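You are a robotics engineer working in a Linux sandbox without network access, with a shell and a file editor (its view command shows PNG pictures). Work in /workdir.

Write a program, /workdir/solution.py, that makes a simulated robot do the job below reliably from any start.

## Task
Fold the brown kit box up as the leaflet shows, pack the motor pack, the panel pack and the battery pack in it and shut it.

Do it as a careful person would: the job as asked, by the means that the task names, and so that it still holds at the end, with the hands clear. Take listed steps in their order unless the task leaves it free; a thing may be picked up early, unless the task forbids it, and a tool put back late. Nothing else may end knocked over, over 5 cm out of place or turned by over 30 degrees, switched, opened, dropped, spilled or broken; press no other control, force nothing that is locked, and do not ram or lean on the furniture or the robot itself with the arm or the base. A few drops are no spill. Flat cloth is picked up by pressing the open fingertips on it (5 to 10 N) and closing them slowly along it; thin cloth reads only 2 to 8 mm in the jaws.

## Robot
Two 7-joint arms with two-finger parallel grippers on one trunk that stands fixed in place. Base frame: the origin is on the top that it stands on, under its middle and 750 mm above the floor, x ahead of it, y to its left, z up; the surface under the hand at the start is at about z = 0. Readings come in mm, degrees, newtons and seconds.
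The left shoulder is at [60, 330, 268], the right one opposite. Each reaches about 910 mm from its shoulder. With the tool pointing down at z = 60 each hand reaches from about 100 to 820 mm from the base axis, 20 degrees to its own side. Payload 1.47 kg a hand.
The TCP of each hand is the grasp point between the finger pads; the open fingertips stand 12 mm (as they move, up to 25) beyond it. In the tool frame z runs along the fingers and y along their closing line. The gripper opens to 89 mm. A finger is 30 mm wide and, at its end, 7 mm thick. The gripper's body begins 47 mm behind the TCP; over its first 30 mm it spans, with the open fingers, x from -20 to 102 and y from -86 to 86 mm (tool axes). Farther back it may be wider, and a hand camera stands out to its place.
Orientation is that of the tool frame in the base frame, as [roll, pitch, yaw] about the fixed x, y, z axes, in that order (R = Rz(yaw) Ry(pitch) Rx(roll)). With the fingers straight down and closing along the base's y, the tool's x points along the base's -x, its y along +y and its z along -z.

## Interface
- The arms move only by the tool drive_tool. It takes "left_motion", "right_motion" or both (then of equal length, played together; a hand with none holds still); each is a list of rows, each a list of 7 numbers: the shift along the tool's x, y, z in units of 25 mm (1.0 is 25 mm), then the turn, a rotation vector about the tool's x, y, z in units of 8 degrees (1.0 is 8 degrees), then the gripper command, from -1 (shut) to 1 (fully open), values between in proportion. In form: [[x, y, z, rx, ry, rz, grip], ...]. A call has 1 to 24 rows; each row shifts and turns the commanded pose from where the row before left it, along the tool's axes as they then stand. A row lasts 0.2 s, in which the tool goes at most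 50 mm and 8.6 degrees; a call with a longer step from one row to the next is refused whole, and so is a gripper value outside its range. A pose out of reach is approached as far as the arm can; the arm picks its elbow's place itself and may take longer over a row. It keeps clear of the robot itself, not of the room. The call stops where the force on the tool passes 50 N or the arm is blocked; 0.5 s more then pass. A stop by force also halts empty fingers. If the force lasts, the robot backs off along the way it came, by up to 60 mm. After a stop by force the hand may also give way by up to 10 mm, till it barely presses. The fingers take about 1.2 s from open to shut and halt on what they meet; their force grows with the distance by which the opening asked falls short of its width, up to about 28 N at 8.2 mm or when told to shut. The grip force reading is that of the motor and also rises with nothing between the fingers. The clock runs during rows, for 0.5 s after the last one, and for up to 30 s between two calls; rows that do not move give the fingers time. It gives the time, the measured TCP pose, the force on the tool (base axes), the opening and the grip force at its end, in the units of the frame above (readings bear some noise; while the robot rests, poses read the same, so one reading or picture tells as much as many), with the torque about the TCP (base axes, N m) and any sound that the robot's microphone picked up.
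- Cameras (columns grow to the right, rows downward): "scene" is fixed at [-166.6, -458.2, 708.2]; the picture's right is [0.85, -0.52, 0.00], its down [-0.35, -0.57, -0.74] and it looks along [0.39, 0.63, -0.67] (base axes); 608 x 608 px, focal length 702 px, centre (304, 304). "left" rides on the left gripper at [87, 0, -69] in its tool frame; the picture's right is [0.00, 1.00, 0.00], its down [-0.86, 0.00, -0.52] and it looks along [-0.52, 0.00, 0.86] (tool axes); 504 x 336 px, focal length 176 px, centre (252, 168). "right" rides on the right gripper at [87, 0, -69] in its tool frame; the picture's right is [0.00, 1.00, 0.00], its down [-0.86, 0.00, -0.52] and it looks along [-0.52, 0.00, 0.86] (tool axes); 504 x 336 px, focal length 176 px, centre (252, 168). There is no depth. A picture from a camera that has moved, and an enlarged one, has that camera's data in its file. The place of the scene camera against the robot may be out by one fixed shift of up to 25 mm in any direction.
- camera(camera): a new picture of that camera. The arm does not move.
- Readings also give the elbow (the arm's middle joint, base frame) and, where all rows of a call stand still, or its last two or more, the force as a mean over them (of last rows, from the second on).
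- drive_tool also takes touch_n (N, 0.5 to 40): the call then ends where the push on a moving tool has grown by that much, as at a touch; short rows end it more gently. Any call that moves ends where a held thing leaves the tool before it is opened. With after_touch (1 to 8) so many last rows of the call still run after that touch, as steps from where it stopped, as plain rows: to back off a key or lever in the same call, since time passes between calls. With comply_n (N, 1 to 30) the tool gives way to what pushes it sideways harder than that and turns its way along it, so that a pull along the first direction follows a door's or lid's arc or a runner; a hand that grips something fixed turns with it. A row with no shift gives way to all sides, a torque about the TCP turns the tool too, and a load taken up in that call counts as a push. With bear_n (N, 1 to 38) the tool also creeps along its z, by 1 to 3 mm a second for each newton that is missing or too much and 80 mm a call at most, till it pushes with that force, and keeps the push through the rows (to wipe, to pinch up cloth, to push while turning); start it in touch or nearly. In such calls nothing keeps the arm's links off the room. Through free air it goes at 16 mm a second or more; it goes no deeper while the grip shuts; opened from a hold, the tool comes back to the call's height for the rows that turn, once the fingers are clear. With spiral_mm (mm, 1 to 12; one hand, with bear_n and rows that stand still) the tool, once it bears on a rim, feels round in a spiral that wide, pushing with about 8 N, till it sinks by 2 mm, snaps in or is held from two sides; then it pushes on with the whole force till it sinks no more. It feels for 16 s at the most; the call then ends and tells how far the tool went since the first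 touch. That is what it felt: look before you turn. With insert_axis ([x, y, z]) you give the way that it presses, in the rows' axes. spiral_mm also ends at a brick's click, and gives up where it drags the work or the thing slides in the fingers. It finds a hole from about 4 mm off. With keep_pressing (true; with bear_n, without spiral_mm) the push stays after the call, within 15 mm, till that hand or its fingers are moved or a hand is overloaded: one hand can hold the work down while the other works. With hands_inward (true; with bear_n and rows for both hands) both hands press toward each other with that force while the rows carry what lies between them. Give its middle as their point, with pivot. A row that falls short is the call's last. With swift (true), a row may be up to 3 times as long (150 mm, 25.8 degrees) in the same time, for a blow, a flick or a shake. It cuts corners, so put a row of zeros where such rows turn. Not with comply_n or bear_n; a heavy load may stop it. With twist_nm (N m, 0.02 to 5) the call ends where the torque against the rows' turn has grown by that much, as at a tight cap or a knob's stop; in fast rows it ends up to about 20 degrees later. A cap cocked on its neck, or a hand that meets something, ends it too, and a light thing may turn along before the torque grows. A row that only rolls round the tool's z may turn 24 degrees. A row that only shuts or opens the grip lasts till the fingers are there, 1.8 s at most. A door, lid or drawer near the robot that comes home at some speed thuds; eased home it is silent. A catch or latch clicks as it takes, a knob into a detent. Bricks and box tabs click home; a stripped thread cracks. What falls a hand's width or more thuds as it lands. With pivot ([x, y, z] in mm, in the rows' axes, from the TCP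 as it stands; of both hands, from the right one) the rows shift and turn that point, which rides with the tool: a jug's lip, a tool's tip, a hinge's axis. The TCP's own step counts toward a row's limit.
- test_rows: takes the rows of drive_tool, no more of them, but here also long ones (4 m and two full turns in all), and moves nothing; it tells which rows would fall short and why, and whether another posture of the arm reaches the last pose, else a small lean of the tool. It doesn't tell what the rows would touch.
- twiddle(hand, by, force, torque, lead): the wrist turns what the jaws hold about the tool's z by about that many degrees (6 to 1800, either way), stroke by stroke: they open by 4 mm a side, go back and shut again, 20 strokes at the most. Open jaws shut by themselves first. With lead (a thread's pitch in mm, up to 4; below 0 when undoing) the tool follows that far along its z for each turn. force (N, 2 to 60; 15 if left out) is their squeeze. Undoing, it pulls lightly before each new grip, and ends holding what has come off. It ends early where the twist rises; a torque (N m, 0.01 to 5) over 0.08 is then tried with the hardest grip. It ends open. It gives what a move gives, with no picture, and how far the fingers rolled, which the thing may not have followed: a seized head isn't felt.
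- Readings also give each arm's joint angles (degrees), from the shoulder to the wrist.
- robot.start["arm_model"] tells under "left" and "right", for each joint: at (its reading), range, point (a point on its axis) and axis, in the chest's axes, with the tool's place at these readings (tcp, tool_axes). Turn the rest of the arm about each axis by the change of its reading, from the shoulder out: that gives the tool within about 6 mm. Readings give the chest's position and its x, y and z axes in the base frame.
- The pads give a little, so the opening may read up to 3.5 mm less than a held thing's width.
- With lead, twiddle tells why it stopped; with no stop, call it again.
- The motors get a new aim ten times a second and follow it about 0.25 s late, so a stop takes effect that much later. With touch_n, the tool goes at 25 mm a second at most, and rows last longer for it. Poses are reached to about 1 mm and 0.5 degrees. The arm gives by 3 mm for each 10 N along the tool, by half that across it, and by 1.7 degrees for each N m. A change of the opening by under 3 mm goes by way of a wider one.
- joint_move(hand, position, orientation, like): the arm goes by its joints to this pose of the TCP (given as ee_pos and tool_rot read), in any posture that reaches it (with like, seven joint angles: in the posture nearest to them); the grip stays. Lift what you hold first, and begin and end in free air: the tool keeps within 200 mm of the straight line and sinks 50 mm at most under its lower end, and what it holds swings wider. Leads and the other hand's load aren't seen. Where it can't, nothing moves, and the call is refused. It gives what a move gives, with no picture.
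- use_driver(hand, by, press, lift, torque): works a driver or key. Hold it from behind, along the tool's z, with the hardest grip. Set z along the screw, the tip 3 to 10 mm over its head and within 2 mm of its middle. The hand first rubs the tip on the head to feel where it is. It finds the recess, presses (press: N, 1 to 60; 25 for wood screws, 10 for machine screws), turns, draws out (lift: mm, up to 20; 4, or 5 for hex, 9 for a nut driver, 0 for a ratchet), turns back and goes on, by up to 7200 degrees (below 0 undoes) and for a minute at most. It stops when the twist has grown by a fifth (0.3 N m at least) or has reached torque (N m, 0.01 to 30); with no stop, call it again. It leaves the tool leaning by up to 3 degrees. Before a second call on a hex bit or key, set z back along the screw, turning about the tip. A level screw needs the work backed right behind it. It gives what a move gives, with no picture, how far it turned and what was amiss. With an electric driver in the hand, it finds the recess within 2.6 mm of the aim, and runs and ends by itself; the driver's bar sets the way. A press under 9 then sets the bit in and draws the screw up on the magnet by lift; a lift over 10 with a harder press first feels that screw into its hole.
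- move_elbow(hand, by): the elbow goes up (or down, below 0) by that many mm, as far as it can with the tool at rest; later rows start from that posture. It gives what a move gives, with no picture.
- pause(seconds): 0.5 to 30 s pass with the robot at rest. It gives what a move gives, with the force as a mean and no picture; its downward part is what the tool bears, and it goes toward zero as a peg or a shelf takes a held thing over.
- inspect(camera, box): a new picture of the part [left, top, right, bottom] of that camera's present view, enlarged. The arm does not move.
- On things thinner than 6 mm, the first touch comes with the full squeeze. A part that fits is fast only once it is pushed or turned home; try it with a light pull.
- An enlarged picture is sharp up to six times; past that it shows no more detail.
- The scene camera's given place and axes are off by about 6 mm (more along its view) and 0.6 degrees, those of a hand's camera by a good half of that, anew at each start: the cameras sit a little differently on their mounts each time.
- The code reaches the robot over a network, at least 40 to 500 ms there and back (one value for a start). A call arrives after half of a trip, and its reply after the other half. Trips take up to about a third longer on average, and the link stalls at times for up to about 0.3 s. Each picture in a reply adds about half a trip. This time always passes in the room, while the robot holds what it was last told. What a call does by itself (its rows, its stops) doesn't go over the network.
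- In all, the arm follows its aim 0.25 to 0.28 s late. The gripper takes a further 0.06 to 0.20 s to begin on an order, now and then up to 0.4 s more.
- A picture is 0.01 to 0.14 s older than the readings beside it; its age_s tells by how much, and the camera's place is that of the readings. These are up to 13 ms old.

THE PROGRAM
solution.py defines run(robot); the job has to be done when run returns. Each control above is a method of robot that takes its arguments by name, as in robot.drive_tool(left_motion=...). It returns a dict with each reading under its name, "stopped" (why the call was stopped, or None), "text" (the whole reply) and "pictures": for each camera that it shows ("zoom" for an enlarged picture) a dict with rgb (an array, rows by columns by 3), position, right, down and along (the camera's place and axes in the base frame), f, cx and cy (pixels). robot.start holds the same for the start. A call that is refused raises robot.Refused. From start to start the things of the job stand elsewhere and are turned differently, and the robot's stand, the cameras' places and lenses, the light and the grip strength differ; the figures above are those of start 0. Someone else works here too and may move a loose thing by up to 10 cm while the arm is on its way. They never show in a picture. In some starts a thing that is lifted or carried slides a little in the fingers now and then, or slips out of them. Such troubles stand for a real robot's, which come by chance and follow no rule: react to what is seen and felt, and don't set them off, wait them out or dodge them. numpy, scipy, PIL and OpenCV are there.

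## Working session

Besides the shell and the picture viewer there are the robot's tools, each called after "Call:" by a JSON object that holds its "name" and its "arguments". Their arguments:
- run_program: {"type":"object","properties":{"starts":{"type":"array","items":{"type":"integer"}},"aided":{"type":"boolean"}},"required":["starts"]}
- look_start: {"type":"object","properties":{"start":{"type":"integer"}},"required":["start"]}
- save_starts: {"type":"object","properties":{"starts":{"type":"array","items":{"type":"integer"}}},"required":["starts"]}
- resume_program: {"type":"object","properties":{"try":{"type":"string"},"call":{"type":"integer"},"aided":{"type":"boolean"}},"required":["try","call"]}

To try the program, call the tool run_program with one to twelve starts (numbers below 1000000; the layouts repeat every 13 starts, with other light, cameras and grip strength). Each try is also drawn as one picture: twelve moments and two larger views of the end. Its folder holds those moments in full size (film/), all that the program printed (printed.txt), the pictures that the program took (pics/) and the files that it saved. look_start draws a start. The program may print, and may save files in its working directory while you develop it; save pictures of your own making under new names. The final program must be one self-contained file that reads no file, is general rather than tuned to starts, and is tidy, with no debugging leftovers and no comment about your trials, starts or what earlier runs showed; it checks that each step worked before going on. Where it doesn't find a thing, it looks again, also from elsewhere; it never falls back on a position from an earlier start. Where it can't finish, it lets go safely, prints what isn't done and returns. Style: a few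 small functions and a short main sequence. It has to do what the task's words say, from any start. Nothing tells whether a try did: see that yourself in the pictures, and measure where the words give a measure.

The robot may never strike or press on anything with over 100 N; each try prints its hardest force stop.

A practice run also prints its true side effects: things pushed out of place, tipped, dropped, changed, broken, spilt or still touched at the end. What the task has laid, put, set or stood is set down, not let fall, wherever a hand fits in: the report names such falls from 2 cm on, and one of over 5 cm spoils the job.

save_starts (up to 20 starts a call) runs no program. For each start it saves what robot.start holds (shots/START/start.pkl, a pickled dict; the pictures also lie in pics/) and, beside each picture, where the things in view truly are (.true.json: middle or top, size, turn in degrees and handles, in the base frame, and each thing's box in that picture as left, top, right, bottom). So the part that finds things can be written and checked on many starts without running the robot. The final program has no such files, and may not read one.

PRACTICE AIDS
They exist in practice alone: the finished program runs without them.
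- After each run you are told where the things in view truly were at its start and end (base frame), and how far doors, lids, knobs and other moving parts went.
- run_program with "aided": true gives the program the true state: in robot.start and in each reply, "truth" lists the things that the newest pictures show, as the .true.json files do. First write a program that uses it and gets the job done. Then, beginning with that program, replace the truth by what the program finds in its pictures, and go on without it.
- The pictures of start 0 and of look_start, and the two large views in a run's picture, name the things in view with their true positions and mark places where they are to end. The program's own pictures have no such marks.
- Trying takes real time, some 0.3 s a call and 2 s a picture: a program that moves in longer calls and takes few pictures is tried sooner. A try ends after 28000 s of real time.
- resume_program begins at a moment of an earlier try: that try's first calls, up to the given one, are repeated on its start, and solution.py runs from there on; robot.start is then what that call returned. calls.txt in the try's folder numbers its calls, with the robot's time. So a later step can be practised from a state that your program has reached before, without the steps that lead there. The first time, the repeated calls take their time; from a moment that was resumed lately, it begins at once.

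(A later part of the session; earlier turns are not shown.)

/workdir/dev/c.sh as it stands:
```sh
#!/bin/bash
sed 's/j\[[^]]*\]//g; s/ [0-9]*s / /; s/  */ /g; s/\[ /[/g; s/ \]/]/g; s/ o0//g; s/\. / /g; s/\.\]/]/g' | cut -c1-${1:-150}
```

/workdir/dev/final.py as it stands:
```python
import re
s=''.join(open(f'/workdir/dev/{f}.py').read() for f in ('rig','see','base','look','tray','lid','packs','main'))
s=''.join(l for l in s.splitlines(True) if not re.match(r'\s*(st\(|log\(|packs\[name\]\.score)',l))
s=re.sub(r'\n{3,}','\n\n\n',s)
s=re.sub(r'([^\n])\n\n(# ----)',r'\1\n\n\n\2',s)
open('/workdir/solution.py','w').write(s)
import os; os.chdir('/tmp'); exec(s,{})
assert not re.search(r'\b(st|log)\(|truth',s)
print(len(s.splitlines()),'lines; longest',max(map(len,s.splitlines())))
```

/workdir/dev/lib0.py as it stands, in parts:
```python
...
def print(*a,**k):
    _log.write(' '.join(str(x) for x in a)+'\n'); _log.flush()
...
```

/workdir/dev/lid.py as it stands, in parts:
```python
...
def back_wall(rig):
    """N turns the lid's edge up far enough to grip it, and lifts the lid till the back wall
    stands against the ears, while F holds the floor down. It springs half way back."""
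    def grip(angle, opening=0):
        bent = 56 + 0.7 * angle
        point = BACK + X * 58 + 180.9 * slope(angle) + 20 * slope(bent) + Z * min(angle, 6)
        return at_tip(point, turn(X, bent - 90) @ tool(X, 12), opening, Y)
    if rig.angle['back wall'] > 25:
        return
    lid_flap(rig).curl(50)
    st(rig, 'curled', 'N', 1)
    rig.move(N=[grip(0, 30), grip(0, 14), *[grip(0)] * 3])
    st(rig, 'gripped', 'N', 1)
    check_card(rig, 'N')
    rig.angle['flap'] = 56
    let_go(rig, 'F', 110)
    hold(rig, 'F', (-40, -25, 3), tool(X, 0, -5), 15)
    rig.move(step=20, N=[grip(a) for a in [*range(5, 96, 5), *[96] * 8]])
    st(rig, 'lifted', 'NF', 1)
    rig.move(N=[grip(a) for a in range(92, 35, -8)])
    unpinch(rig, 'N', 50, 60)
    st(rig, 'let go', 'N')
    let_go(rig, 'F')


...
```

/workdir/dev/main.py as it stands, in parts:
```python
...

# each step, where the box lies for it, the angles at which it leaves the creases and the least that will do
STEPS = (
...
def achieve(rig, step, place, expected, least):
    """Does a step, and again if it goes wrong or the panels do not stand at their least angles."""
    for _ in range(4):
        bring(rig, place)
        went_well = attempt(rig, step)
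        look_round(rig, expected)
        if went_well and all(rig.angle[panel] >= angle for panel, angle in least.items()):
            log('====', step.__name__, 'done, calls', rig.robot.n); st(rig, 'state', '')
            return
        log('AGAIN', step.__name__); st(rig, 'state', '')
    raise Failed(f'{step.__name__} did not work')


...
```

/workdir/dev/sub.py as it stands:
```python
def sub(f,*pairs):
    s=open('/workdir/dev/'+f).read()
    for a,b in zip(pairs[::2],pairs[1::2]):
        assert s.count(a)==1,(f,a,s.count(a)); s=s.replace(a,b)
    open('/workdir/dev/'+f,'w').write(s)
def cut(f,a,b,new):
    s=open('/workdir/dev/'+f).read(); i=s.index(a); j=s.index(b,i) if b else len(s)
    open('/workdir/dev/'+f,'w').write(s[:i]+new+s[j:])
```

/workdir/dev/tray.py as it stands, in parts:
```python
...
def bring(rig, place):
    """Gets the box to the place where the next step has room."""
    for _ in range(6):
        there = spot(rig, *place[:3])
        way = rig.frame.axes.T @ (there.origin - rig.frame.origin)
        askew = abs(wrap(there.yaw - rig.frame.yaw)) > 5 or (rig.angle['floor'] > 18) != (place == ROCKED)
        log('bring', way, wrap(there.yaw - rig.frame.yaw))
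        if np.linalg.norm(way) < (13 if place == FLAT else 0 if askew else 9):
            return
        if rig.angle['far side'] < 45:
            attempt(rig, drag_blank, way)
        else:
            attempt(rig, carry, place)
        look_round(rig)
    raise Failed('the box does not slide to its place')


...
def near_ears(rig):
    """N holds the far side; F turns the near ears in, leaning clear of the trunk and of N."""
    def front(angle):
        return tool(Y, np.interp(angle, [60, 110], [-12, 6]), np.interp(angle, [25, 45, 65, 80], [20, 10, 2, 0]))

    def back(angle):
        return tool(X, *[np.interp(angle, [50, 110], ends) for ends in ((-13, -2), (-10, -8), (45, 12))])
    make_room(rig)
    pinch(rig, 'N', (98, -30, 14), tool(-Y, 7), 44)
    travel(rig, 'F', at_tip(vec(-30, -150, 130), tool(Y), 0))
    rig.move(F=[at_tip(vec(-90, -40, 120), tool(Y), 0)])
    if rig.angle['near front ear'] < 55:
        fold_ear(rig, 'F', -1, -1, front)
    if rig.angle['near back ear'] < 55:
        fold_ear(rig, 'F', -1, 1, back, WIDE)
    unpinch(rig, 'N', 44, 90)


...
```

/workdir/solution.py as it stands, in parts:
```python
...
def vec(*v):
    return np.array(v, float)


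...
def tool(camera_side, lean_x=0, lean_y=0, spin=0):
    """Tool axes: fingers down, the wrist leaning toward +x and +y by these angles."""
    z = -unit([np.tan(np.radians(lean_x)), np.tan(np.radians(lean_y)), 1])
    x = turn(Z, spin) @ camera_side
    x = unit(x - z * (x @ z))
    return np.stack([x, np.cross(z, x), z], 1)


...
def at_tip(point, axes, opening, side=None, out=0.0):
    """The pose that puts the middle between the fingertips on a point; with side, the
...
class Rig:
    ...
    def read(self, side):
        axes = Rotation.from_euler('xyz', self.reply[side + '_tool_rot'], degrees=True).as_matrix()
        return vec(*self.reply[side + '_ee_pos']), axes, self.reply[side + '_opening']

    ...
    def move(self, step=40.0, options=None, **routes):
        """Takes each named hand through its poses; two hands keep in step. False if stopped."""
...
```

```bash
cd /workdir; sed -n '/==== clear_the_way/,/==== fold_flap/p' runs/089_start166/log.txt | grep -E '^(bring|state|  see look_round|carried|lifted|let go|====|AGAIN|reset)' | dev/c.sh 175 | sed 's/ fbe=.* wt=[0-9]*//' | head -60; for d in runs/089_*; do echo $d $(grep '^lifted' $d/log.txt | grep -o 'bw=[0-9]*') $(grep -A1 '==== back_wall' $d/log.txt | grep -o 'bw=[0-9]*') $(grep -A1 '==== fold_flap' $d/log.txt | grep -o 'bw=[0-9]*\| t[0-9]*') $(sed -n '/==== back_wall/,/==== fold_flap/p' $d/log.txt | grep -c '^carried'); done; sed -n '/==== back_wall/,/==== pack_box/p' runs/089_start168/log.txt | grep '^carried' | dev/c.sh 120
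```

```text
==== clear_the_way done, calls 344
state box[0 0 2] -0
bring [-21.6 -75.8 0] -0.5614026316199556
carried N[93.2 34.5 39.4] e[-1.1 -5.5 2.3] F[1 2 11] o3 bw=3 box[-4 -7 12] -1 t4
 see look_round True err[-1.3 -0.8] 0.5 moved [-4.3 -9.8] 
bring [4.2 9.8 0] -0.48523365100024307
carried N[92 39.5 37.1] e[0 0 0] F[0 0 2] o3 bw=-0 box[-5 0 10] -0 t2
 see look_round True err[-0.6 -1.6] 0.4 moved [-4.7 -1.6] 
bring [4.6 1.6 0] -0.41698886059685947
lifted N[63.2 27.5 223.5] e[0.2 -1.3 -0.6] F[-1 0 2] o3 F[-39.8 -25.6 34.8] e[4.1 4.8 7.9] F[0 -1 14] bw=84 flap=22 lid=18 box[0 1 9] -1
let go N[60.7 222.1 215.7] e[0 0 0] F[0 0 0] o50 bw=34 flap=29 lid=9 box[0 2 9] -1
 see look_round True err[0.5 -1.4] -0.2 moved [2.9 0.4] floor=6/0 bw=25/31 lid=5/4 flap=28/29
==== back_wall done, calls 413
state bw=31 box[0 1 9] -0 t6
bring [1.5 0.4 0] -0.7921590576317499
carried N[95.3 54.2 53.6] e[0 0 0] F[-1 -1 0] o3 box[-1 10 42] -0 t31
 see look_round True err[0.5 -0.9] 0.3 moved [-0.5 -2.9] floor=6/0 bw=26/32 lid=4/4 flap=29/29
bring [0.5 2.9 0] -0.31959879496560006
carried N[99.6 59.5 51.6] e[0 0 0] F[1 0 1] o3 box[3 10 39] -0 t32
reset N[128.4 349.2 341.7] e[0 0 0] F[0 1 0] o89 box[3 10 39] -0 t32
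 see look_round True err[0.6 -11.5] 0.5 BIGERR moved [3.5 -1.5] floor=32/0 bw=0/32 lid=4/4 flap=29/29
bring [-3.5 1.5 0] -0.5128023956166601
 see look_round True err[0.6 -1.4] 0.5 moved [-0.7 -0.5] floor=6/0 bw=25/32 lid=4/3 flap=28/29 nwg=-0/0
AGAIN near_wing
state bw=32 box[-1 1 9] 1 t6
bring [-3.6 2.4 0] -0.5278140336311594
carried N[97.8 58.2 53.4] e[0 0 0] F[1 0 -1] o3 box[1 12 41] -0 t31
reset N[128.5 350.3 342.4] e[0 0 0] F[0 0 0] o88 box[2 11 39] -0 t31
 see look_round True err[0.1 -10.8] 0.3 BIGERR moved [2.1 0.2] floor=31/0 bw=0/31 lid=4/3 flap=28/29
bring [-2.1 -0.2 0] -0.2874952292661419
reset F[-0.3 86.6 231.5] e[0 0 0] F[0 -1 0] o89 box[1 0 9] 0 t6
 see look_round True err[0.3 -1.3] -0.3 moved [1.4 -1.2] floor=6/0 bw=25/32 lid=6/4 flap=27/29 nwg=93/92
==== near_wing done, calls 541
state bw=32 box[0 1 9] -0 t6
bring [-4.3 1.3 0] 0.2859877753082003
carried N[98.2 58.5 54] e[1.3 0 0] F[2 -1 4] o3 box[2 11 38] -0 t31
reset N[127.7 349.4 341.8] e[0 0 0] F[0 1 0] o89 box[2 12 39] -0 t32
 see look_round True err[0.6 -11.4] 0.3 BIGERR moved [2.5 0.6] floor=31/0 bw=-1/32 lid=5/4 flap=29/29
bring [-2.5 -0.6 0] -0.32652345175739583
 see look_round True err[1 -0.9] 0.5 moved [0.2 -0] floor=6/0 bw=24/31 lid=5/3 flap=28/29 fwg=4/2
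AGAIN far_wing
state bw=31 box[-1 1 9] 1 t6
bring [-2 -0.1 0] -0.5372563545381013
carried N[96.6 53.3 53.3] e[0 0 0] F[1 0 0] o3 box[0 9 37] -0 t30
reset N[128.2 349.9 342.4] e[0 0 0] F[0 -1 0] o89 box[0 10 38] -0 t31
 see look_round True err[0.2 -10.5] 0.5 BIGERR moved [0.1 -0.5] floor=30/0 bw=-0/31 lid=4/3 flap=29/29
bring [-0.1 0.5 0] -0.4826206623870064
 see look_round True err[0.4 -0.5] 0.6 moved [0.4 -0.4] floor=6/0 bw=23/30 lid=4/3 flap=28/29 fwg=4/3
AGAIN far_wing
state bw=30 box[0 0 9] 1 t6
bring [-0.4 1.5 0] -0.5887280383391555
carried N[95.5 55.9 53.7] e[-1.6 1.2 0.5] F[2 -3 -1] o3 box[-1 11 38] -0 t30
reset N[128.6 349.8 341.9] e[0 0 0] F[0 0 -1] o89 box[0 11 38] -0 t30
 see look_round True err[0.4 -10.3] 0.4 BIGERR moved [0.3 0.7] floor=30/0 bw=0/30 lid=5/4 flap=28/29
bring [-0.3 -0.7 0] -0.358569604091997
 see look_round True err[0.4 -9.9] 0.4 BIGERR moved [0.8 0.6] floor=30/0 bw=0/30 lid=3/2 flap=31/29 fwg=91/90
==== far_wing done, calls 689
state bw=30 box[0 10 38] 0 t31
bring [-0.4 -1.1 0] -0.420100682616976
 see look_round True err[0.9 -9.7] -0.1 BIGERR moved [1.4 3] floor=29/0 bw=0/29 lid=3/2 flap=59/58
runs/089_start156 bw=91 bw=36 bw=36 t36 1
runs/089_start157 bw=89 bw=38 bw=36 t37 1
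runs/089_start158 bw=90 bw=39 bw=38 t38 1
runs/089_start159 bw=91 bw=37 bw=36 t36 1
runs/089_start160 bw=90 bw=39 bw=37 t37 1
runs/089_start161 bw=90 bw=38 bw=36 t36 1
runs/089_start162 bw=90 bw=39 bw=37 t37 1
runs/089_start164 bw=91 bw=40 bw=39 t39 1
runs/089_start165 bw=89 bw=38 bw=37 t37 1
runs/089_start166 bw=84 bw=31 bw=29 t29 6
runs/089_start167 bw=90 bw=38 bw=37 t37 1
runs/089_start168 bw=89 bw=39 bw=37 t37 1
carried N[96.3 61.9 51.9] e[0 0 0] F[0 0 -1] o3 box[0 15 45] 0 t37
carried N[96.1 33.7 36.5] e[0 0 0] F[1 -1 0] o3 bw=34 box[0 2 2] -1 t1
```

```bash
cd /workdir; sed -n '/==== front_wall/,/AGAIN roll_wall/p' runs/089_start164/log.txt | dev/c.sh 170; echo; sed -n '/==== front_wall/,/^roll/p' runs/089_start165/log.txt | dev/c.sh 170; for d in runs/089_*; do echo $d $(grep '^ear in' $d/log.txt | grep -o '[fn][fb]e=1[0-9][0-9]') $(grep -A1 '==== far_ears' $d/log.txt | grep -o '[fn]s=[0-9]*') $(sed -n '/==== front_wall/,/^roll/p' $d/log.txt | grep 'wt=.*/' | grep -o 'moved.*'| head -1); done
```

```text
==== front_wall done, calls 214
state fbe=77 ffe=75 fs=71 fw=41 iw=24 nbe=74 nfe=76 ns=70 wt=5 box[-1 0 2] 0
bring [0.2 3 0] -1.3542360716012922
 see look True err[1.3 0.1] 0.3 moved [0.2 0.2] 
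pinched N[96.6 34.3 37] e[0 0 0] F[-1 1 -1] o3 ffe=86 fs=90 fw=36 box[0 0 2] 0
go F[-37.6 -181.9 79.8] e[0 0 0] F[1 0 -1] box[1 0 2] 0
go F[-45.4 -78.2 90.3] e[0.6 -1.2 0.2] F[0 -2 2] o20 ffe=90 fw=90 iw=29 nfe=95 wt=8 box[0 1 2] -1
go F[-81.4 -75.3 63.1] e[0.7 -1.3 1.7] F[0 -3 5] o89 iw=36 box[0 2 2] -1
go F[-73.3 -73.3 70] e[-0.2 -0.3 2.2] F[-1 -5 6] o67 iw=46 nfe=90 ns=90 wt=14 box[0 2 2] -1
go F[-71.1 -66.7 68.2] e[-0.3 -0.7 6.3] F[-4 -10 15] o65 iw=51 wt=40 box[0 3 2] -1
 ! 225 stopped in row 1 (left hand): the held thing left the tool
 see look True err[2.2 1.9] 0.6 moved [7.4 17.2] wt=26/41 iw=74/55
TROUBLE roll_wall the box is not where it was
at N[56.5 -57.8 150.8] e[0 0 0] F[-1 -1 0] o55 F[-68.8 -61.8 68.3] e[2 4.2 6.4] F[3 0 13] o65 fs=81 fw=83 iw=55 ns=84 box[5 15 2] 0
 see look_round True err[3.1 0.1] 0.4 moved [10.3 44.3] fw=45/51 wt=53/22 iw=92/26 fs=78/75 ns=73/76 ffe=90/76 nfe=89/76
AGAIN roll_wall

==== front_wall done, calls 228
state fbe=78 ffe=74 fs=70 fw=41 iw=26 nbe=77 nfe=76 ns=70 wt=5 box[0 -1 2] -0
bring [1.5 0.9 0] -0.983638080475373
 see look True err[-0.1 1.1] -0.1 moved [0.1 0.1] 
pinched N[95.5 35.8 36.8] e[0 0 0] F[-1 -1 0] o2 ffe=86 fs=90 fw=36 box[-1 -1 2] -0
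go F[-36.6 -181.6 82.1] e[0 0 0] F[0 -1 0] box[-1 -1 2] -0
go F[-45.6 -77.2 90.3] e[0.4 -0.2 0.2] F[1 -3 1] o20 ffe=90 fw=90 iw=33 nfe=95 wt=9 box[-2 1 2] -1
go F[-82.2 -73.8 62.9] e[-0.1 0.2 1.5] F[0 -3 4] o89 iw=40 box[-2 2 2] -1
go F[-74.6 -72.4 69.5] e[-1.6 0.6 1.7] F[-3 -3 6] o67 iw=49 nfe=90 ns=90 wt=13 box[-2 2 2] -1
go F[-71.9 -65.9 67.7] e[-1.1 0.1 5.8] F[-4 -10 15] o66 iw=54 wt=36 box[-1 3 2] -1
 see look True err[1.3 1.2] -0.0 moved [1.2 7.2] wt=42/37 iw=48/52
lean F[-69.9 -69 64.9] e[0.7 5.5 12] F[-2 -6 24] o67 iw=38 wt=55 box[-1 -1 2] -0
roll N[55 -60.5 31.3] e[-0 -1 0.9] F[0 0 4] o27 F[-70.7 -67.9 62.4] e[-0 6.6 9.5] F[-1 2 16] o66 iw=60 wt=96 box[0 0 2] -0
runs/089_start156 nfe=148 nbe=147 fbe=146 ffe=144 fs=69 ns=71 moved [3.4 9.3] wt=41/33 iw=50/56
runs/089_start157 nfe=148 nbe=142 fbe=152 ffe=148 fs=69 ns=71 moved [2.6 6.2] wt=48/44 iw=42/45
runs/089_start158 nfe=151 nbe=148 fbe=151 ffe=147 fs=70 ns=74 moved [2.4 8.7] wt=43/36 iw=49/53
runs/089_start159 nfe=147 nbe=148 fbe=148 ffe=146 fs=72 ns=71 moved [1.2 8.5] wt=58/39 iw=46/51
runs/089_start160 nfe=148 nbe=149 fbe=148 ffe=147 fs=70 ns=65 moved [3.6 6.6] wt=42/36 iw=52/58
runs/089_start161 nfe=145 nbe=146 fbe=149 ffe=146 fs=72 ns=62 moved [2.1 8.7] wt=40/37 iw=51/51
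runs/089_start162 nfe=146 nbe=146 fbe=152 ffe=149 fs=68 ns=74 moved [4.1 8.6] wt=29/27 iw=61/63
runs/089_start164 nfe=148 nbe=146 fbe=150 ffe=147 fs=71 ns=71 moved [ 7.4 17.2] wt=26/41 iw=74/55
runs/089_start165 nfe=148 nbe=149 fbe=152 ffe=144 fs=72 ns=71 moved [1.2 7.2] wt=42/37 iw=48/52
runs/089_start166 nfe=150 nbe=146 fbe=149 ffe=145 fs=71 ns=70 moved [3.7 8.1] wt=58/44 iw=30/46
runs/089_start167 nfe=147 nbe=149 fbe=148 ffe=146 fs=72 ns=64 moved [1.1 5.1] wt=39/34 iw=52/55
runs/089_start168 nfe=150 nbe=150 fbe=149 ffe=143 fs=72 ns=72 moved [2.5 9.4] wt=48/42 iw=46/48
```

```bash
cd /workdir; cat > /tmp/e.py <<'EOF'
exec(open('/workdir/dev/sub.py').read())
sub('lid.py',"Z * min(angle, 6)","Z * min(angle, 9)","*[96] * 8]","*[96] * 14]")
sub('main.py',"    for _ in range(4):\n        bring","    for _ in range(6):\n        bring",
"# each step, where","# each step in the leaflet's order, where")
sub('tray.py',"""    rig.move(F=[at_tip(vec(-90, -40, 120), tool(Y), 0)])
    if rig.angle['near front ear']""","""    rig.move(F=[at_tip(vec(-90, -40, 120), tool(Y), 0)])
    if rig.angle['near front ear']""")
EOF
python3 /tmp/e.py; python3 dev/final.py; python3 -m pyflakes solution.py 2>&1 | head; grep -nE "\b(st|log)\(|truth|open\(|\.score|start [0-9]|run0|trial" solution.py; grep -n "print(" solution.py; grep -n "#" solution.py | cut -c1-170; python3 - <<'EOF'
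import re
s=open('/workdir/solution.py').read()
for n in re.findall(r'^\s*def (\w+)',s,re.M)+re.findall(r'\b([A-Z_]{3,})\b',s):
    if len(re.findall(r'\b'+n+r'\b',s))<2: print('unused',n)
EOF
sed -n '/^def far_side/,/^def near_ears/p' solution.py; sed -n '/^def check_side/,/^def far_side/p' dev/old/v080/solution.py
```

```text
1363 lines; longest 152
python3.13: No module named pyflakes
1318:        print(f'{action.__name__}: {trouble}')
1363:        print(f'Stopped: {trouble}. Not done:', ', '.join(step.__name__.replace('_', ' ') for step, *_ in left))
16:WIDE = 89.0                      # the jaws' full opening
19:# ---- Poses and arms ----
183:# ---- The model of the box and the packs, and how it is fitted to pictures ----
368:# size, colour (against a grey table) and place in the box
372:TALL = 45                        # a pack that stands taller than this does not fit under the lid
415:# ---- Basic moves ----
678:# ---- Looking ----
801:# ---- Folding the tray ----
803:# where the box lies (x, y, turn) so that both hands reach what is to be folded
809:BACK = vec(0, 71.7, 1.5)         # on the crease between floor and back wall
980:        rig.move(F=[pressing])   # the inner wall's edge has caught on the pad
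1020:# ---- Creasing and shutting the lid ----
1110:    else:                        # a creased lid gives way before the back wall does, unless it is pushed low down
1136:# ---- Packing ----
1138:OVER_BOX = at_tip(vec(-45, 0, 120), tool(X), WIDE)     # from here no wall hides the floor from F's camera
1310:# ---- The job ----
1323:# each step in the leaflet's order, where the box lies for it, the angles at which it leaves the creases and the least that will do
unused run
unused INTER_NEAREST
unused RETR_EXTERNAL
unused CHAIN_APPROX_SIMPLE
def far_side(rig):
    """N holds the floor down and F folds the far side up."""
    yaw = wrap(rig.frame.yaw) * rig.frame.mirror
    point, axes, _ = bench(rig, (44, 112, 120), tool(-X, -6, -10, min(yaw, 0)))
    travel(rig, 'F', bench(rig, (250, 0, 180), tool(Y), 45))
    rig.swing('N', bench(rig, (330, 330, 330), tool(-Y)), [0, -20, 0, 120, 0, 70, -90])
    rig.move(N=[bench(rig, (220, 170, 226), tool(-X, spin=45)), (point, axes, 0)])
    hold(rig, 'N', (*(point + axes[:, 2] * tip_length(0))[:2], 3), axes, against=-X)
    Panel(rig, 'F', 'far side', vec(96.3, -10, 1.5), X, 48.7, Y).fold()
    let_go(rig, 'N', 120)
    rig.move(F=[bench(rig, (250, 0, 180), tool(Y), 45)])
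    rig.move(N=[bench(rig, (220, 170, 226), tool(-X, spin=45)), bench(rig, (330, 330, 330), tool(-Y))])


def near_side(rig):
    """The same for the near side."""
    make_room(rig)
    hold(rig, 'N', (55, 5, 3), tool(X, 10, spin=20), against=X)
    travel(rig, 'F', at_tip(vec(-30, -150, 130), tool(Y), 45))
    rig.move(F=[at_tip(vec(-90, -40, 120), tool(Y), 45)])
    Panel(rig, 'F', 'near side', vec(-96.3, -5, 1.5), -X, 48.7, Y).fold()
    let_go(rig, 'N')


def near_ears(rig):
def check_side(rig, side):
    look(rig, {side + ' side': 74, side + ' front ear': -11, side + ' back ear': -11})
    if rig.angle[side + ' side'] < 55:
        raise Failed(f'the {side} side does not stand')


def far_side(rig):
```

```bash
cd /workdir; mkdir -p dev/old/v090; cp dev/{rig,see,base,look,tray,lid,packs,main}.py solution.py dev/old/v090/
```

```text
(no output)
```

Call:
{"name": "run_program", "arguments": {"starts": [169,170,171,172,173,175,176,177,178,179,180,181]}}

```text
start 169: the program ran to its end; ended at 1168 s after 604 calls; force stops 0; side effects: none; picture: runs/090_start169/film.png
truly, at the start (base frame, mm): brown kit box middle [163.0, 152.0, 2.0], turned 0.0 degrees; motor pack middle [318.0, -121.0, 22.0], turned 127.0 degrees; brown kit box inside top [163.0, 154.0, 3.0], turned 0.0 degrees; panel pack middle [252.0, -162.0, 17.0], turned 118.0 degrees; battery pack middle [186.0, -203.0, 18.0], turned 130.0 degrees; box leaflet middle [420.0, 187.0, 133.0], turned -88.0 degrees; brown kit box right side middle [284.0, 153.0, 2.0], turned to 0.0 degrees (shut 90.0, open 0.0); brown kit box right back ear middle [283.0, 248.0, 2.0], turned to 0.0 degrees (shut 90.0, open 0.0); brown kit box right front ear middle [284.0, 56.0, 2.0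], turned to -0.0 degrees (shut 90.0, open 0.0); pack board middle [252.0, -162.0, 4.0], turned 122.0 degrees; brown kit box right lid wing middle [272.0, 342.0, 2.0], turned to 0.0 degrees (shut 90.0, open 0.0); brown kit box back wall middle [162.0, 248.0, 2.0], turned to -0.0 degrees (shut 90.0, open 0.0); brown kit box front wall middle [164.0, 57.0, 2.0], turned to -0.0 degrees (shut 90.0, open 0.0); brown kit box wall top middle [164.0, 29.0, 2.0], turned to -0.0 degrees (shut 90.0, open 0.0); brown kit box inner wall middle [164.0, 2.0, 2.0], turned to 0.0 degrees (shut 90.0, open 0.0); brown kit box lid middle [162.0, 339.0, 2.0], turned to 0.0 degrees (shut 90.0, open 0.0)
truly, at the end (base frame, mm): brown kit box lid middle [188.0, 62.0, 51.0], turned to 91.6 degrees (shut 90.0, open 0.0); brown kit box wall top middle [184.0, -14.0, 50.0], turned to 88.6 degrees (shut 90.0, open 0.0); brown kit box lid flap middle [184.0, -6.0, 32.0], turned to 87.9 degrees (shut 90.0, open 0.0); brown kit box back wall middle [191.0, 127.0, 26.0], turned to 87.4 degrees (shut 90.0, open 0.0); brown kit box inner wall middle [184.0, -10.0, 26.0], turned to 90.5 degrees (shut 90.0, open 0.0); brown kit box left lid wing middle [96.0, 63.0, 33.0], turned to 92.1 degrees (shut 90.0, open 0.0); brown kit box right lid wing middle [279.0, 54.0, 33.0], turned to 91.1 degrees (shut 90.0, open 0.0); brown kit box front wall middle [184.0, -17.0, 26.0], turned to 89.4 degrees (shut 90.0, open 0.0); brown kit box left side middle [91.0, 59.0, 26.0], turned to 89.5 degrees (shut 90.0, open 0.0); brown kit box right side middle [284.0, 50.0, 26.0], turned to 90.1 degrees (shut 90.0, open 0.0); box leaflet middle [420.0, 187.0, 133.0], turned -88.0 degrees; pack board middle [252.0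, -163.0, 4.0], turned 122.0 degrees
truly, parts that move: brown kit box right side turns from 90 (shut) to 0 (open) degrees: 0 at the start, 0 to 145.3 on the way, 90.1 at the end; brown kit box right back ear turns from 90 (shut) to 0 (open) degrees: 0 at the start, -22 to 172 on the way, 90.5 at the end; brown kit box right front ear turns from 90 (shut) to 0 (open) degrees: -0 at the start, -22.1 to 149 on the way, 89.6 at the end; brown kit box right lid wing turns from 90 (shut) to 0 (open) degrees: 0 at the start, 0 to 172 on the way, 91.1 at the end; brown kit box back wall turns from 90 (shut) to 0 (open) degrees: -0 at the start, -0.1 to 90.6 on the way, 87.4 at the end; brown kit box front wall turns from 90 (shut) to 0 (open) degrees: -0 at the start, -0.2 to 90.6 on the way, 89.4 at the end; brown kit box wall top turns from 90 (shut) to 0 (open) degrees: -0 at the start, -1.5 to 93 on the way, 88.6 at the end; brown kit box inner wall turns from 90 (shut) to 0 (open) degrees: 0 at the start, 0 to 108.3 on the way, 90.5 at the end
transfer: stopped in row 12 (right hand): the held thing left the tool; the commanded pose is now the measured one

start 170: the program ran to its end; ended at 991 s after 628 calls; force stops 1, the hardest at 50 N; side effects: none; picture: runs/090_start170/film.png
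truly, at the start (base frame, mm): brown kit box middle [180.0, 150.0, 2.0], turned -16.0 degrees; motor pack middle [270.0, -349.0, 22.0], turned 22.0 degrees; brown kit box inside top [180.0, 152.0, 3.0], turned -16.0 degrees; panel pack middle [247.0, -274.0, 17.0], turned 13.0 degrees; battery pack middle [223.0, -200.0, 18.0], turned 25.0 degrees; box leaflet middle [515.0, -29.0, 133.0], turned -108.0 degrees; brown kit box right side middle [296.0, 117.0, 2.0], turned to 0.0 degrees (shut 90.0, open 0.0); brown kit box right front ear middle [268.0, 23.0, 2.0], turned to -0.0 degrees (shut 90.0, open 0.0); pack board middle [247.0, -274.0, 4.0], turned 17.0 degrees; brown kit box right back ear middle [322.0, 208.0, 2.0], turned to 0.0 degrees (shut 90.0, open 0.0); brown kit box right lid wing middle [339.0, 301.0, 2.0], turned to 0.0 degrees (shut 90.0, open 0.0); brown kit box front wall middle [153.0, 58.0, 2.0], turned to -0.0 degrees (shut 90.0, open 0.0); brown kit box wall top middle [145.0, 32.0, 2.0], turned to -0.0 degrees (shut 90.0, open 0.0); brown kit box inner wall middle [138.0, 6.0, 2.0], turned to 0.0 degrees (shut 90.0, open 0.0); brown kit box back wall middle [207.0, 242.0, 2.0], turned to -0.0 degrees (shut 90.0, open 0.0)
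truly, at the end (base frame, mm): brown kit box inside top [188.0, 57.0, 3.0], turned -3.0 degrees; brown kit box lid middle [188.0, 63.0, 50.0], turned to 91.7 degrees (shut 90.0, open 0.0); brown kit box wall top middle [185.0, -13.0, 50.0], turned to 87.8 degrees (shut 90.0, open 0.0); brown kit box lid flap middle [185.0, -5.0, 31.0], turned to 87.9 degrees (shut 90.0, open 0.0); brown kit box back wall middle [191.0, 128.0, 26.0], turned to 87.6 degrees (shut 90.0, open 0.0); brown kit box inner wall middle [185.0, -9.0, 26.0], turned to 91.3 degrees (shut 90.0, open 0.0); brown kit box left lid wing middle [96.0, 64.0, 32.0], turned to 91.0 degrees (shut 90.0, open 0.0); brown kit box right lid wing middle [279.0, 55.0, 32.0], turned to 92.9 degrees (shut 90.0, open 0.0); brown kit box front wall middle [184.0, -16.0, 26.0], turned to 89.4 degrees (shut 90.0, open 0.0); brown kit box left side middle [91.0, 60.0, 26.0], turned to 89.2 degrees (shut 90.0, open 0.0); brown kit box right side middle [284.0, 51.0, 26.0], turned to 89.7 degrees (shut 90.0, open 0.0); box leaflet middle [515.0, -29.0, 133.0], turned -108.0 degrees; pack board middle [247.0, -274.0, 4.0], turned 17.0 degrees
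truly, parts that move: brown kit box right side turns from 90 (shut) to 0 (open) degrees: 0 at the start, 0 to 146.4 on the way, 89.7 at the end; brown kit box right front ear turns from 90 (shut) to 0 (open) degrees: -0 at the start, -25.1 to 146.8 on the way, 89.6 at the end; brown kit box right back ear turns from 90 (shut) to 0 (open) degrees: 0 at the start, -25 to 172 on the way, 92 at the end; brown kit box right lid wing turns from 90 (shut) to 0 (open) degrees: 0 at the start, 0 to 172 on the way, 92.9 at the end; brown kit box front wall turns from 90 (shut) to 0 (open) degrees: -0 at the start, -0.2 to 90.7 on the way, 89.4 at the end; brown kit box wall top turns from 90 (shut) to 0 (open) degrees: -0 at the start, -0 to 94.3 on the way, 87.8 at the end; brown kit box inner wall turns from 90 (shut) to 0 (open) degrees: 0 at the start, 0 to 109.6 on the way, 91.3 at the end; brown kit box back wall turns from 90 (shut) to 0 (open) degrees: -0 at the start, -0.3 to 90.6 on the way, 87.6 at the end
back_wall: stopped in row 6 (right hand): the force on the tool passed its limit at 50 N (the readings are from after the stop); the commanded pose is now the measured one

start 171: the program ran to its end; ended at 1266 s after 660 calls; force stops 2, the hardest at 50 N; side effects: none; picture: runs/090_start171/film.png
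truly, at the start (base frame, mm): brown kit box middle [164.0, -141.0, 2.0], turned -12.0 degrees; motor pack middle [84.0, -575.0, 22.0], turned -52.0 degrees; brown kit box inside top [164.0, -139.0, 3.0], turned -12.0 degrees; panel pack middle [149.0, -532.0, 17.0], turned -61.0 degrees; battery pack middle [215.0, -490.0, 18.0], turned -49.0 degrees; box leaflet middle [462.0, -191.0, 133.0], turned -106.0 degrees; brown kit box right back ear middle [301.0, -71.0, 2.0], turned to 0.0 degrees (shut 90.0, open 0.0); pack board middle [149.0, -532.0, 4.0], turned -57.0 degrees; brown kit box right lid wing middle [309.0, 23.0, 2.0], turned to 0.0 degrees (shut 90.0, open 0.0); brown kit box right side middle [282.0, -165.0, 2.0], turned to 0.0 degrees (shut 90.0, open 0.0); yellow t-shirt middle [101.0, -1023.0, 36.0]; brown kit box back wall middle [183.0, -47.0, 2.0], turned to -0.0 degrees (shut 90.0, open 0.0); brown kit box lid middle [201.0, 42.0, 2.0], turned to 0.0 degrees (shut 90.0, open 0.0); brown kit box right front ear middle [262.0, -260.0, 2.0], turned to -0.0 degrees (shut 90.0, open 0.0); brown kit box lid flap middle [218.0, 126.0, 2.0], turned to 0.0 degrees (shut 90.0, open 0.0); blue tray middle [195.0, -1035.0, 20.0], turned -90.0 degrees
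truly, at the end (base frame, mm): brown kit box inside top [186.0, 57.0, 3.0], turned -3.0 degrees; brown kit box lid middle [187.0, 62.0, 50.0], turned to 91.6 degrees (shut 90.0, open 0.0); brown kit box wall top middle [183.0, -13.0, 50.0], turned to 88.0 degrees (shut 90.0, open 0.0); brown kit box back wall middle [190.0, 128.0, 26.0], turned to 87.5 degrees (shut 90.0, open 0.0); brown kit box right lid wing middle [276.0, 55.0, 33.0], turned to 97.2 degrees (shut 90.0, open 0.0); brown kit box inner wall middle [183.0, -10.0, 26.0], turned to 91.1 degrees (shut 90.0, open 0.0); brown kit box left lid wing middle [95.0, 63.0, 32.0], turned to 91.9 degrees (shut 90.0, open 0.0); brown kit box front wall middle [183.0, -17.0, 26.0], turned to 89.4 degrees (shut 90.0, open 0.0); brown kit box left side middle [89.0, 59.0, 26.0], turned to 89.1 degrees (shut 90.0, open 0.0); brown kit box right side middle [283.0, 51.0, 26.0], turned to 89.8 degrees (shut 90.0, open 0.0); box leaflet middle [462.0, -191.0, 133.0], turned -106.0 degrees
truly, parts that move: brown kit box right back ear turns from 90 (shut) to 0 (open) degrees: 0 at the start, -24.6 to 172 on the way, 91.9 at the end; brown kit box right lid wing turns from 90 (shut) to 0 (open) degrees: 0 at the start, 0 to 172 on the way, 97.2 at the end; brown kit box right side turns from 90 (shut) to 0 (open) degrees: 0 at the start, 0 to 146.3 on the way, 89.8 at the end; brown kit box back wall turns from 90 (shut) to 0 (open) degrees: -0 at the start, -0.3 to 90.7 on the way, 87.5 at the end; brown kit box lid turns from 90 (shut) to 0 (open) degrees: 0 at the start, -0.4 to 91.6 on the way, 91.6 at the end; brown kit box right front ear turns from 90 (shut) to 0 (open) degrees: -0 at the start, -24.7 to 146.1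 on the way, 89.6 at the end; brown kit box lid flap turns from 90 (shut) to 0 (open) degrees: 0 at the start, 0 to 117.9 on the way, 87.9 at the end; brown kit box inner wall turns from 90 (shut) to 0 (open) degrees: 0 at the start, 0 to 109.3 on the way, 91.1 at the end
drag_blank: stopped in row 10 (right hand): the force on the tool passed its limit at 50 N (the readings are from after the stop); the commanded pose is now the measured one
drag_blank: stopped in row 15 (right hand): the force on the tool passed its limit at 50 N (the readings are from after the stop); the commanded pose is now the measured one

start 172: the program ran to its end; ended at 1120 s after 662 calls; force stops 0; side effects: none; picture: runs/090_start172/film.png
truly, at the start (base frame, mm): brown kit box middle [174.0, 145.0, 2.0], turned -12.0 degrees; motor pack middle [197.0, -169.0, 22.0], turned -63.0 degrees; brown kit box inside top [174.0, 147.0, 3.0], turned -12.0 degrees; panel pack middle [270.0, -140.0, 17.0], turned -72.0 degrees; battery pack middle [342.0, -111.0, 18.0], turned -60.0 degrees; box leaflet middle [473.0, 211.0, 133.0], turned -81.0 degrees; brown kit box right back ear middle [312.0, 213.0, 2.0], turned to 0.0 degrees (shut 90.0, open 0.0); brown kit box right lid wing middle [321.0, 307.0, 2.0], turned to 0.0 degrees (shut 90.0, open 0.0); brown kit box right side middle [292.0, 120.0, 2.0], turned to 0.0 degrees (shut 90.0, open 0.0); pack board middle [270.0, -140.0, 4.0], turned -68.0 degrees; brown kit box right front ear middle [272.0, 25.0, 2.0], turned to -0.0 degrees (shut 90.0, open 0.0); brown kit box back wall middle [194.0, 239.0, 2.0], turned to -0.0 degrees (shut 90.0, open 0.0); brown kit box lid middle [213.0, 327.0, 2.0],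 turned to 0.0 degrees (shut 90.0, open 0.0); brown kit box lid flap middle [231.0, 411.0, 2.0], turned to 0.0 degrees (shut 90.0, open 0.0); brown kit box inner wall middle [143.0, -2.0, 2.0], turned to 0.0 degrees (shut 90.0, open 0.0); brown kit box wall top middle [148.0, 25.0, 2.0], turned to -0.0 degrees (shut 90.0, open 0.0)
truly, at the end (base frame, mm): brown kit box middle [190.0, 55.0, 2.0], turned -2.0 degrees; brown kit box inside top [190.0, 57.0, 3.0], turned -2.0 degrees; brown kit box lid middle [190.0, 62.0, 49.0], turned to 93.3 degrees (shut 90.0, open 0.0); brown kit box wall top middle [187.0, -13.0, 50.0], turned to 89.0 degrees (shut 90.0, open 0.0); brown kit box back wall middle [193.0, 128.0, 26.0], turned to 87.4 degrees (shut 90.0, open 0.0); brown kit box lid flap middle [187.0, -5.0, 28.0], turned to 86.4 degrees (shut 90.0, open 0.0); brown kit box inner wall middle [187.0, -9.0, 26.0], turned to 90.2 degrees (shut 90.0, open 0.0); brown kit box right lid wing middle [281.0, 56.0, 31.0], turned to 92.5 degrees (shut 90.0, open 0.0); brown kit box left lid wing middle [98.0, 63.0, 31.0], turned to 90.7 degrees (shut 90.0, open 0.0); brown kit box front wall middle [187.0, -17.0, 26.0], turned to 89.4 degrees (shut 90.0, open 0.0); brown kit box left side middle [93.0, 59.0, 26.0], turned to 89.3 degrees (shut 90.0, open 0.0); brown kit box right side middle [286.0, 51.0, 26.0], turned to 90.0 degrees (shut 90.0, open 0.0); pack board middle [270.0, -140.0, 4.0], turned -68.0 degrees; box leaflet middle [473.0, 211.0, 133.0], turned -81.0 degrees
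truly, parts that move: brown kit box right back ear turns from 90 (shut) to 0 (open) degrees: 0 at the start, -24 to 172 on the way, 89.4 at the end; brown kit box right lid wing turns from 90 (shut) to 0 (open) degrees: 0 at the start, 0 to 172 on the way, 92.5 at the end; brown kit box right side turns from 90 (shut) to 0 (open) degrees: 0 at the start, 0 to 146.1 on the way, 90 at the end; brown kit box right front ear turns from 90 (shut) to 0 (open) degrees: -0 at the start, -24 to 145.5 on the way, 89.6 at the end; brown kit box back wall turns from 90 (shut) to 0 (open) degrees: -0 at the start, -0.7 to 90.7 on the way, 87.4 at the end; brown kit box lid turns from 90 (shut) to 0 (open) degrees: 0 at the start, -0.7 to 93.3 on the way, 93.3 at the end; brown kit box lid flap turns from 90 (shut) to 0 (open) degrees: 0 at the start, 0 to 103.6 on the way, 86.4 at the end; brown kit box inner wall turns from 90 (shut) to 0 (open) degrees: 0 at the start, 0 to 108.5 on the way, 90.2 at the end
transfer: a pose was out of reach

start 173: the program ran to its end; ended at 1056 s after 649 calls; force stops 1, the hardest at 50 N; side effects: none; picture: runs/090_start173/film.png
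truly, at the start (base frame, mm): brown kit box middle [152.0, -148.0, 2.0], turned -22.0 degrees; motor pack middle [215.0, -491.0, 22.0], turned 106.0 degrees; brown kit box inside top [153.0, -147.0, 3.0], turned -22.0 degrees; panel pack middle [138.0, -506.0, 17.0], turned 97.0 degrees; battery pack middle [61.0, -521.0, 18.0], turned 109.0 degrees; box leaflet middle [482.0, -149.0, 133.0], turned -84.0 degrees; brown kit box right lid wing middle [325.0, -13.0, 2.0], turned to 0.0 degrees (shut 90.0, open 0.0); brown kit box right back ear middle [300.0, -105.0, 2.0], turned to 0.0 degrees (shut 90.0, open 0.0); yellow t-shirt middle [101.0, -923.0, 36.0]; brown kit box right side middle [264.0, -193.0, 2.0], turned to 0.0 degrees (shut 90.0, open 0.0); brown kit box lid middle [222.0, 25.0, 2.0], turned to 0.0 degrees (shut 90.0, open 0.0); brown kit box lid flap middle [254.0, 105.0, 2.0], turned to 0.0 degrees (shut 90.0, open 0.0); brown kit box back wall middle [188.0, -59.0, 2.0], turned to -0.0 degrees (shut 90.0, open 0.0); pack board middle [138.0, -506.0, 4.0], turned 101.0 degrees; blue tray middle [195.0, -935.0, 20.0], turned -90.0 degrees; brown kit box right front ear middle [228.0, -283.0, 2.0], turned to -0.0 degrees (shut 90.0, open 0.0)
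truly, at the end (base frame, mm): brown kit box inside top [191.0, 59.0, 3.0], turned -3.0 degrees; brown kit box lid middle [192.0, 64.0, 48.0], turned to 93.7 degrees (shut 90.0, open 0.0); brown kit box wall top middle [188.0, -11.0, 50.0], turned to 88.6 degrees (shut 90.0, open 0.0); brown kit box back wall middle [195.0, 130.0, 26.0], turned to 87.8 degrees (shut 90.0, open 0.0); brown kit box inner wall middle [188.0, -7.0, 26.0], turned to 90.6 degrees (shut 90.0, open 0.0); brown kit box left lid wing middle [100.0, 66.0, 30.0], turned to 91.4 degrees (shut 90.0, open 0.0); brown kit box front wall middle [188.0, -14.0, 26.0], turned to 89.4 degrees (shut 90.0, open 0.0); brown kit box right lid wing middle [281.0, 58.0, 30.0], turned to 96.0 degrees (shut 90.0, open 0.0); brown kit box left side middle [95.0, 62.0, 26.0], turned to 89.4 degrees (shut 90.0, open 0.0); brown kit box right side middle [288.0, 53.0, 26.0], turned to 90.2 degrees (shut 90.0, open 0.0); box leaflet middle [482.0, -149.0, 133.0], turned -84.0 degrees
truly, parts that move: brown kit box right lid wing turns from 90 (shut) to 0 (open) degrees: 0 at the start, 0 to 172 on the way, 96 at the end; brown kit box right back ear turns from 90 (shut) to 0 (open) degrees: 0 at the start, -28.8 to 172 on the way, 92.6 at the end; brown kit box right side turns from 90 (shut) to 0 (open) degrees: 0 at the start, 0 to 148 on the way, 90.2 at the end; brown kit box lid turns from 90 (shut) to 0 (open) degrees: 0 at the start, -0.8 to 93.7 on the way, 93.7 at the end; brown kit box lid flap turns from 90 (shut) to 0 (open) degrees: 0 at the start, 0 to 110.2 on the way, 86.1 at the end; brown kit box back wall turns from 90 (shut) to 0 (open) degrees: -0 at the start, -0.7 to 90.6 on the way, 87.8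 at the end; brown kit box right front ear turns from 90 (shut) to 0 (open) degrees: -0 at the start, -28.9 to 149.1 on the way, 89.6 at the end; brown kit box wall top turns from 90 (shut) to 0 (open) degrees: -0 at the start, -1.8 to 96.3 on the way, 88.6 at the end
drag_blank: stopped in row 14 (right hand): the force on the tool passed its limit at 50 N (the readings are from after the stop); the commanded pose is now the measured one

start 175: the program ran to its end; ended at 1119 s after 633 calls; force stops 0; side effects: none; picture: runs/090_start175/film.png
truly, at the start (base frame, mm): brown kit box middle [120.0, 182.0, 2.0], turned 175.0 degrees; motor pack middle [173.0, 520.0, 22.0], turned 51.0 degrees; brown kit box inside top [120.0, 181.0, 3.0], turned 175.0 degrees; panel pack middle [117.0, 574.0, 17.0], turned 42.0 degrees; battery pack middle [62.0, 629.0, 18.0], turned 54.0 degrees; pack board middle [117.0, 574.0, 4.0], turned 46.0 degrees; yellow t-shirt middle [149.0, 973.0, 36.0]; brown kit box left back ear middle [233.0, 78.0, 2.0], turned to 0.0 degrees (shut 90.0, open 0.0); brown kit box left lid wing middle [215.0, -15.0, 2.0], turned to 0.0 degrees (shut 90.0, open 0.0); blue tray middle [55.0, 985.0, 20.0], turned 90.0 degrees; brown kit box left side middle [241.0, 172.0, 2.0], turned to 0.0 degrees (shut 90.0, open 0.0)
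truly, at the end (base frame, mm): brown kit box lid middle [192.0, -63.0, 51.0], turned to 91.1 degrees (shut 90.0, open 0.0); brown kit box wall top middle [187.0, 12.0, 50.0], turned to 88.2 degrees (shut 90.0, open 0.0); brown kit box lid flap middle [187.0, 4.0, 33.0], turned to 88.3 degrees (shut 90.0, open 0.0); brown kit box back wall middle [196.0, -129.0, 26.0], turned to 87.4 degrees (shut 90.0, open 0.0); brown kit box inner wall middle [187.0, 9.0, 26.0], turned to 91.0 degrees (shut 90.0, open 0.0); brown kit box left lid wing middle [282.0, -54.0, 33.0], turned to 94.0 degrees (shut 90.0, open 0.0); brown kit box front wall middle [187.0, 16.0, 26.0], turned to 89.4 degrees (shut 90.0, open 0.0); brown kit box right side middle [95.0, -62.0, 26.0], turned to 89.1 degrees (shut 90.0, open 0.0); brown kit box left side middle [288.0, -50.0, 26.0], turned to 89.8 degrees (shut 90.0, open 0.0)
truly, parts that move: brown kit box left back ear turns from 90 (shut) to 0 (open) degrees: 0 at the start, -22.2 to 172 on the way, 90.7 at the end; brown kit box left lid wing turns from 90 (shut) to 0 (open) degrees: 0 at the start, 0 to 172 on the way, 94 at the end; brown kit box left side turns from 90 (shut) to 0 (open) degrees: 0 at the start, 0 to 145.3 on the way, 89.8 at the end; brown kit box left front ear turns from 90 (shut) to 0 (open) degrees: -0 at the start, -22.2 to 145 on the way, 89.6 at the end; brown kit box inner wall turns from 90 (shut) to 0 (open) degrees: 0 at the start, 0 to 108 on the way, 91 at the end; brown kit box wall top turns from 90 (shut) to 0 (open) degrees: -0 at the start, -1.3 to 96.2 on the way, 88.2 at the end; brown kit box front wall turns from 90 (shut) to 0 (open) degrees: -0 at the start, -0.2 to 90.6 on the way, 89.4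 at the end; brown kit box right front ear turns from 90 (shut) to 0 (open) degrees: -0 at the start, -27.6 to 148.9 on the way, 89.6 at the end

start 176: the program ran to its end; ended at 1005 s after 596 calls; force stops 0; side effects: none; picture: runs/090_start176/film.png
truly, at the start (base frame, mm): brown kit box middle [70.0, -152.0, 2.0], turned -177.0 degrees; motor pack middle [216.0, 192.0, 22.0], turned 105.0 degrees; brown kit box inside top [70.0, -153.0, 3.0], turned -177.0 degrees; panel pack middle [139.0, 178.0, 17.0], turned 96.0 degrees; battery pack middle [62.0, 164.0, 18.0], turned 108.0 degrees; brown kit box left front ear middle [185.0, -47.0, 2.0], turned to -0.0 degrees (shut 90.0, open 0.0)
truly, at the end (base frame, mm): brown kit box lid middle [191.0, -68.0, 50.0], turned to 92.3 degrees (shut 90.0, open 0.0); brown kit box wall top middle [182.0, 7.0, 50.0], turned to 87.5 degrees (shut 90.0, open 0.0); brown kit box lid flap middle [183.0, -1.0, 31.0], turned to 87.2 degrees (shut 90.0, open 0.0); brown kit box inner wall middle [182.0, 3.0, 26.0], turned to 91.6 degrees (shut 90.0, open 0.0); brown kit box back wall middle [199.0, -133.0, 26.0], turned to 87.3 degrees (shut 90.0, open 0.0); brown kit box front wall middle [181.0, 11.0, 26.0], turned to 89.4 degrees (shut 90.0, open 0.0); brown kit box left lid wing middle [282.0, -54.0, 32.0], turned to 89.9 degrees (shut 90.0, open 0.0); brown kit box right side middle [94.0, -73.0, 26.0], turned to 89.2 degrees (shut 90.0, open 0.0); brown kit box left side middle [286.0, -49.0, 26.0], turned to 89.6 degrees (shut 90.0, open 0.0); pack board middle [139.0, 178.0, 4.0], turned 100.0 degrees; box leaflet middle [-221.0, -153.0, 133.0], turned 98.0 degrees
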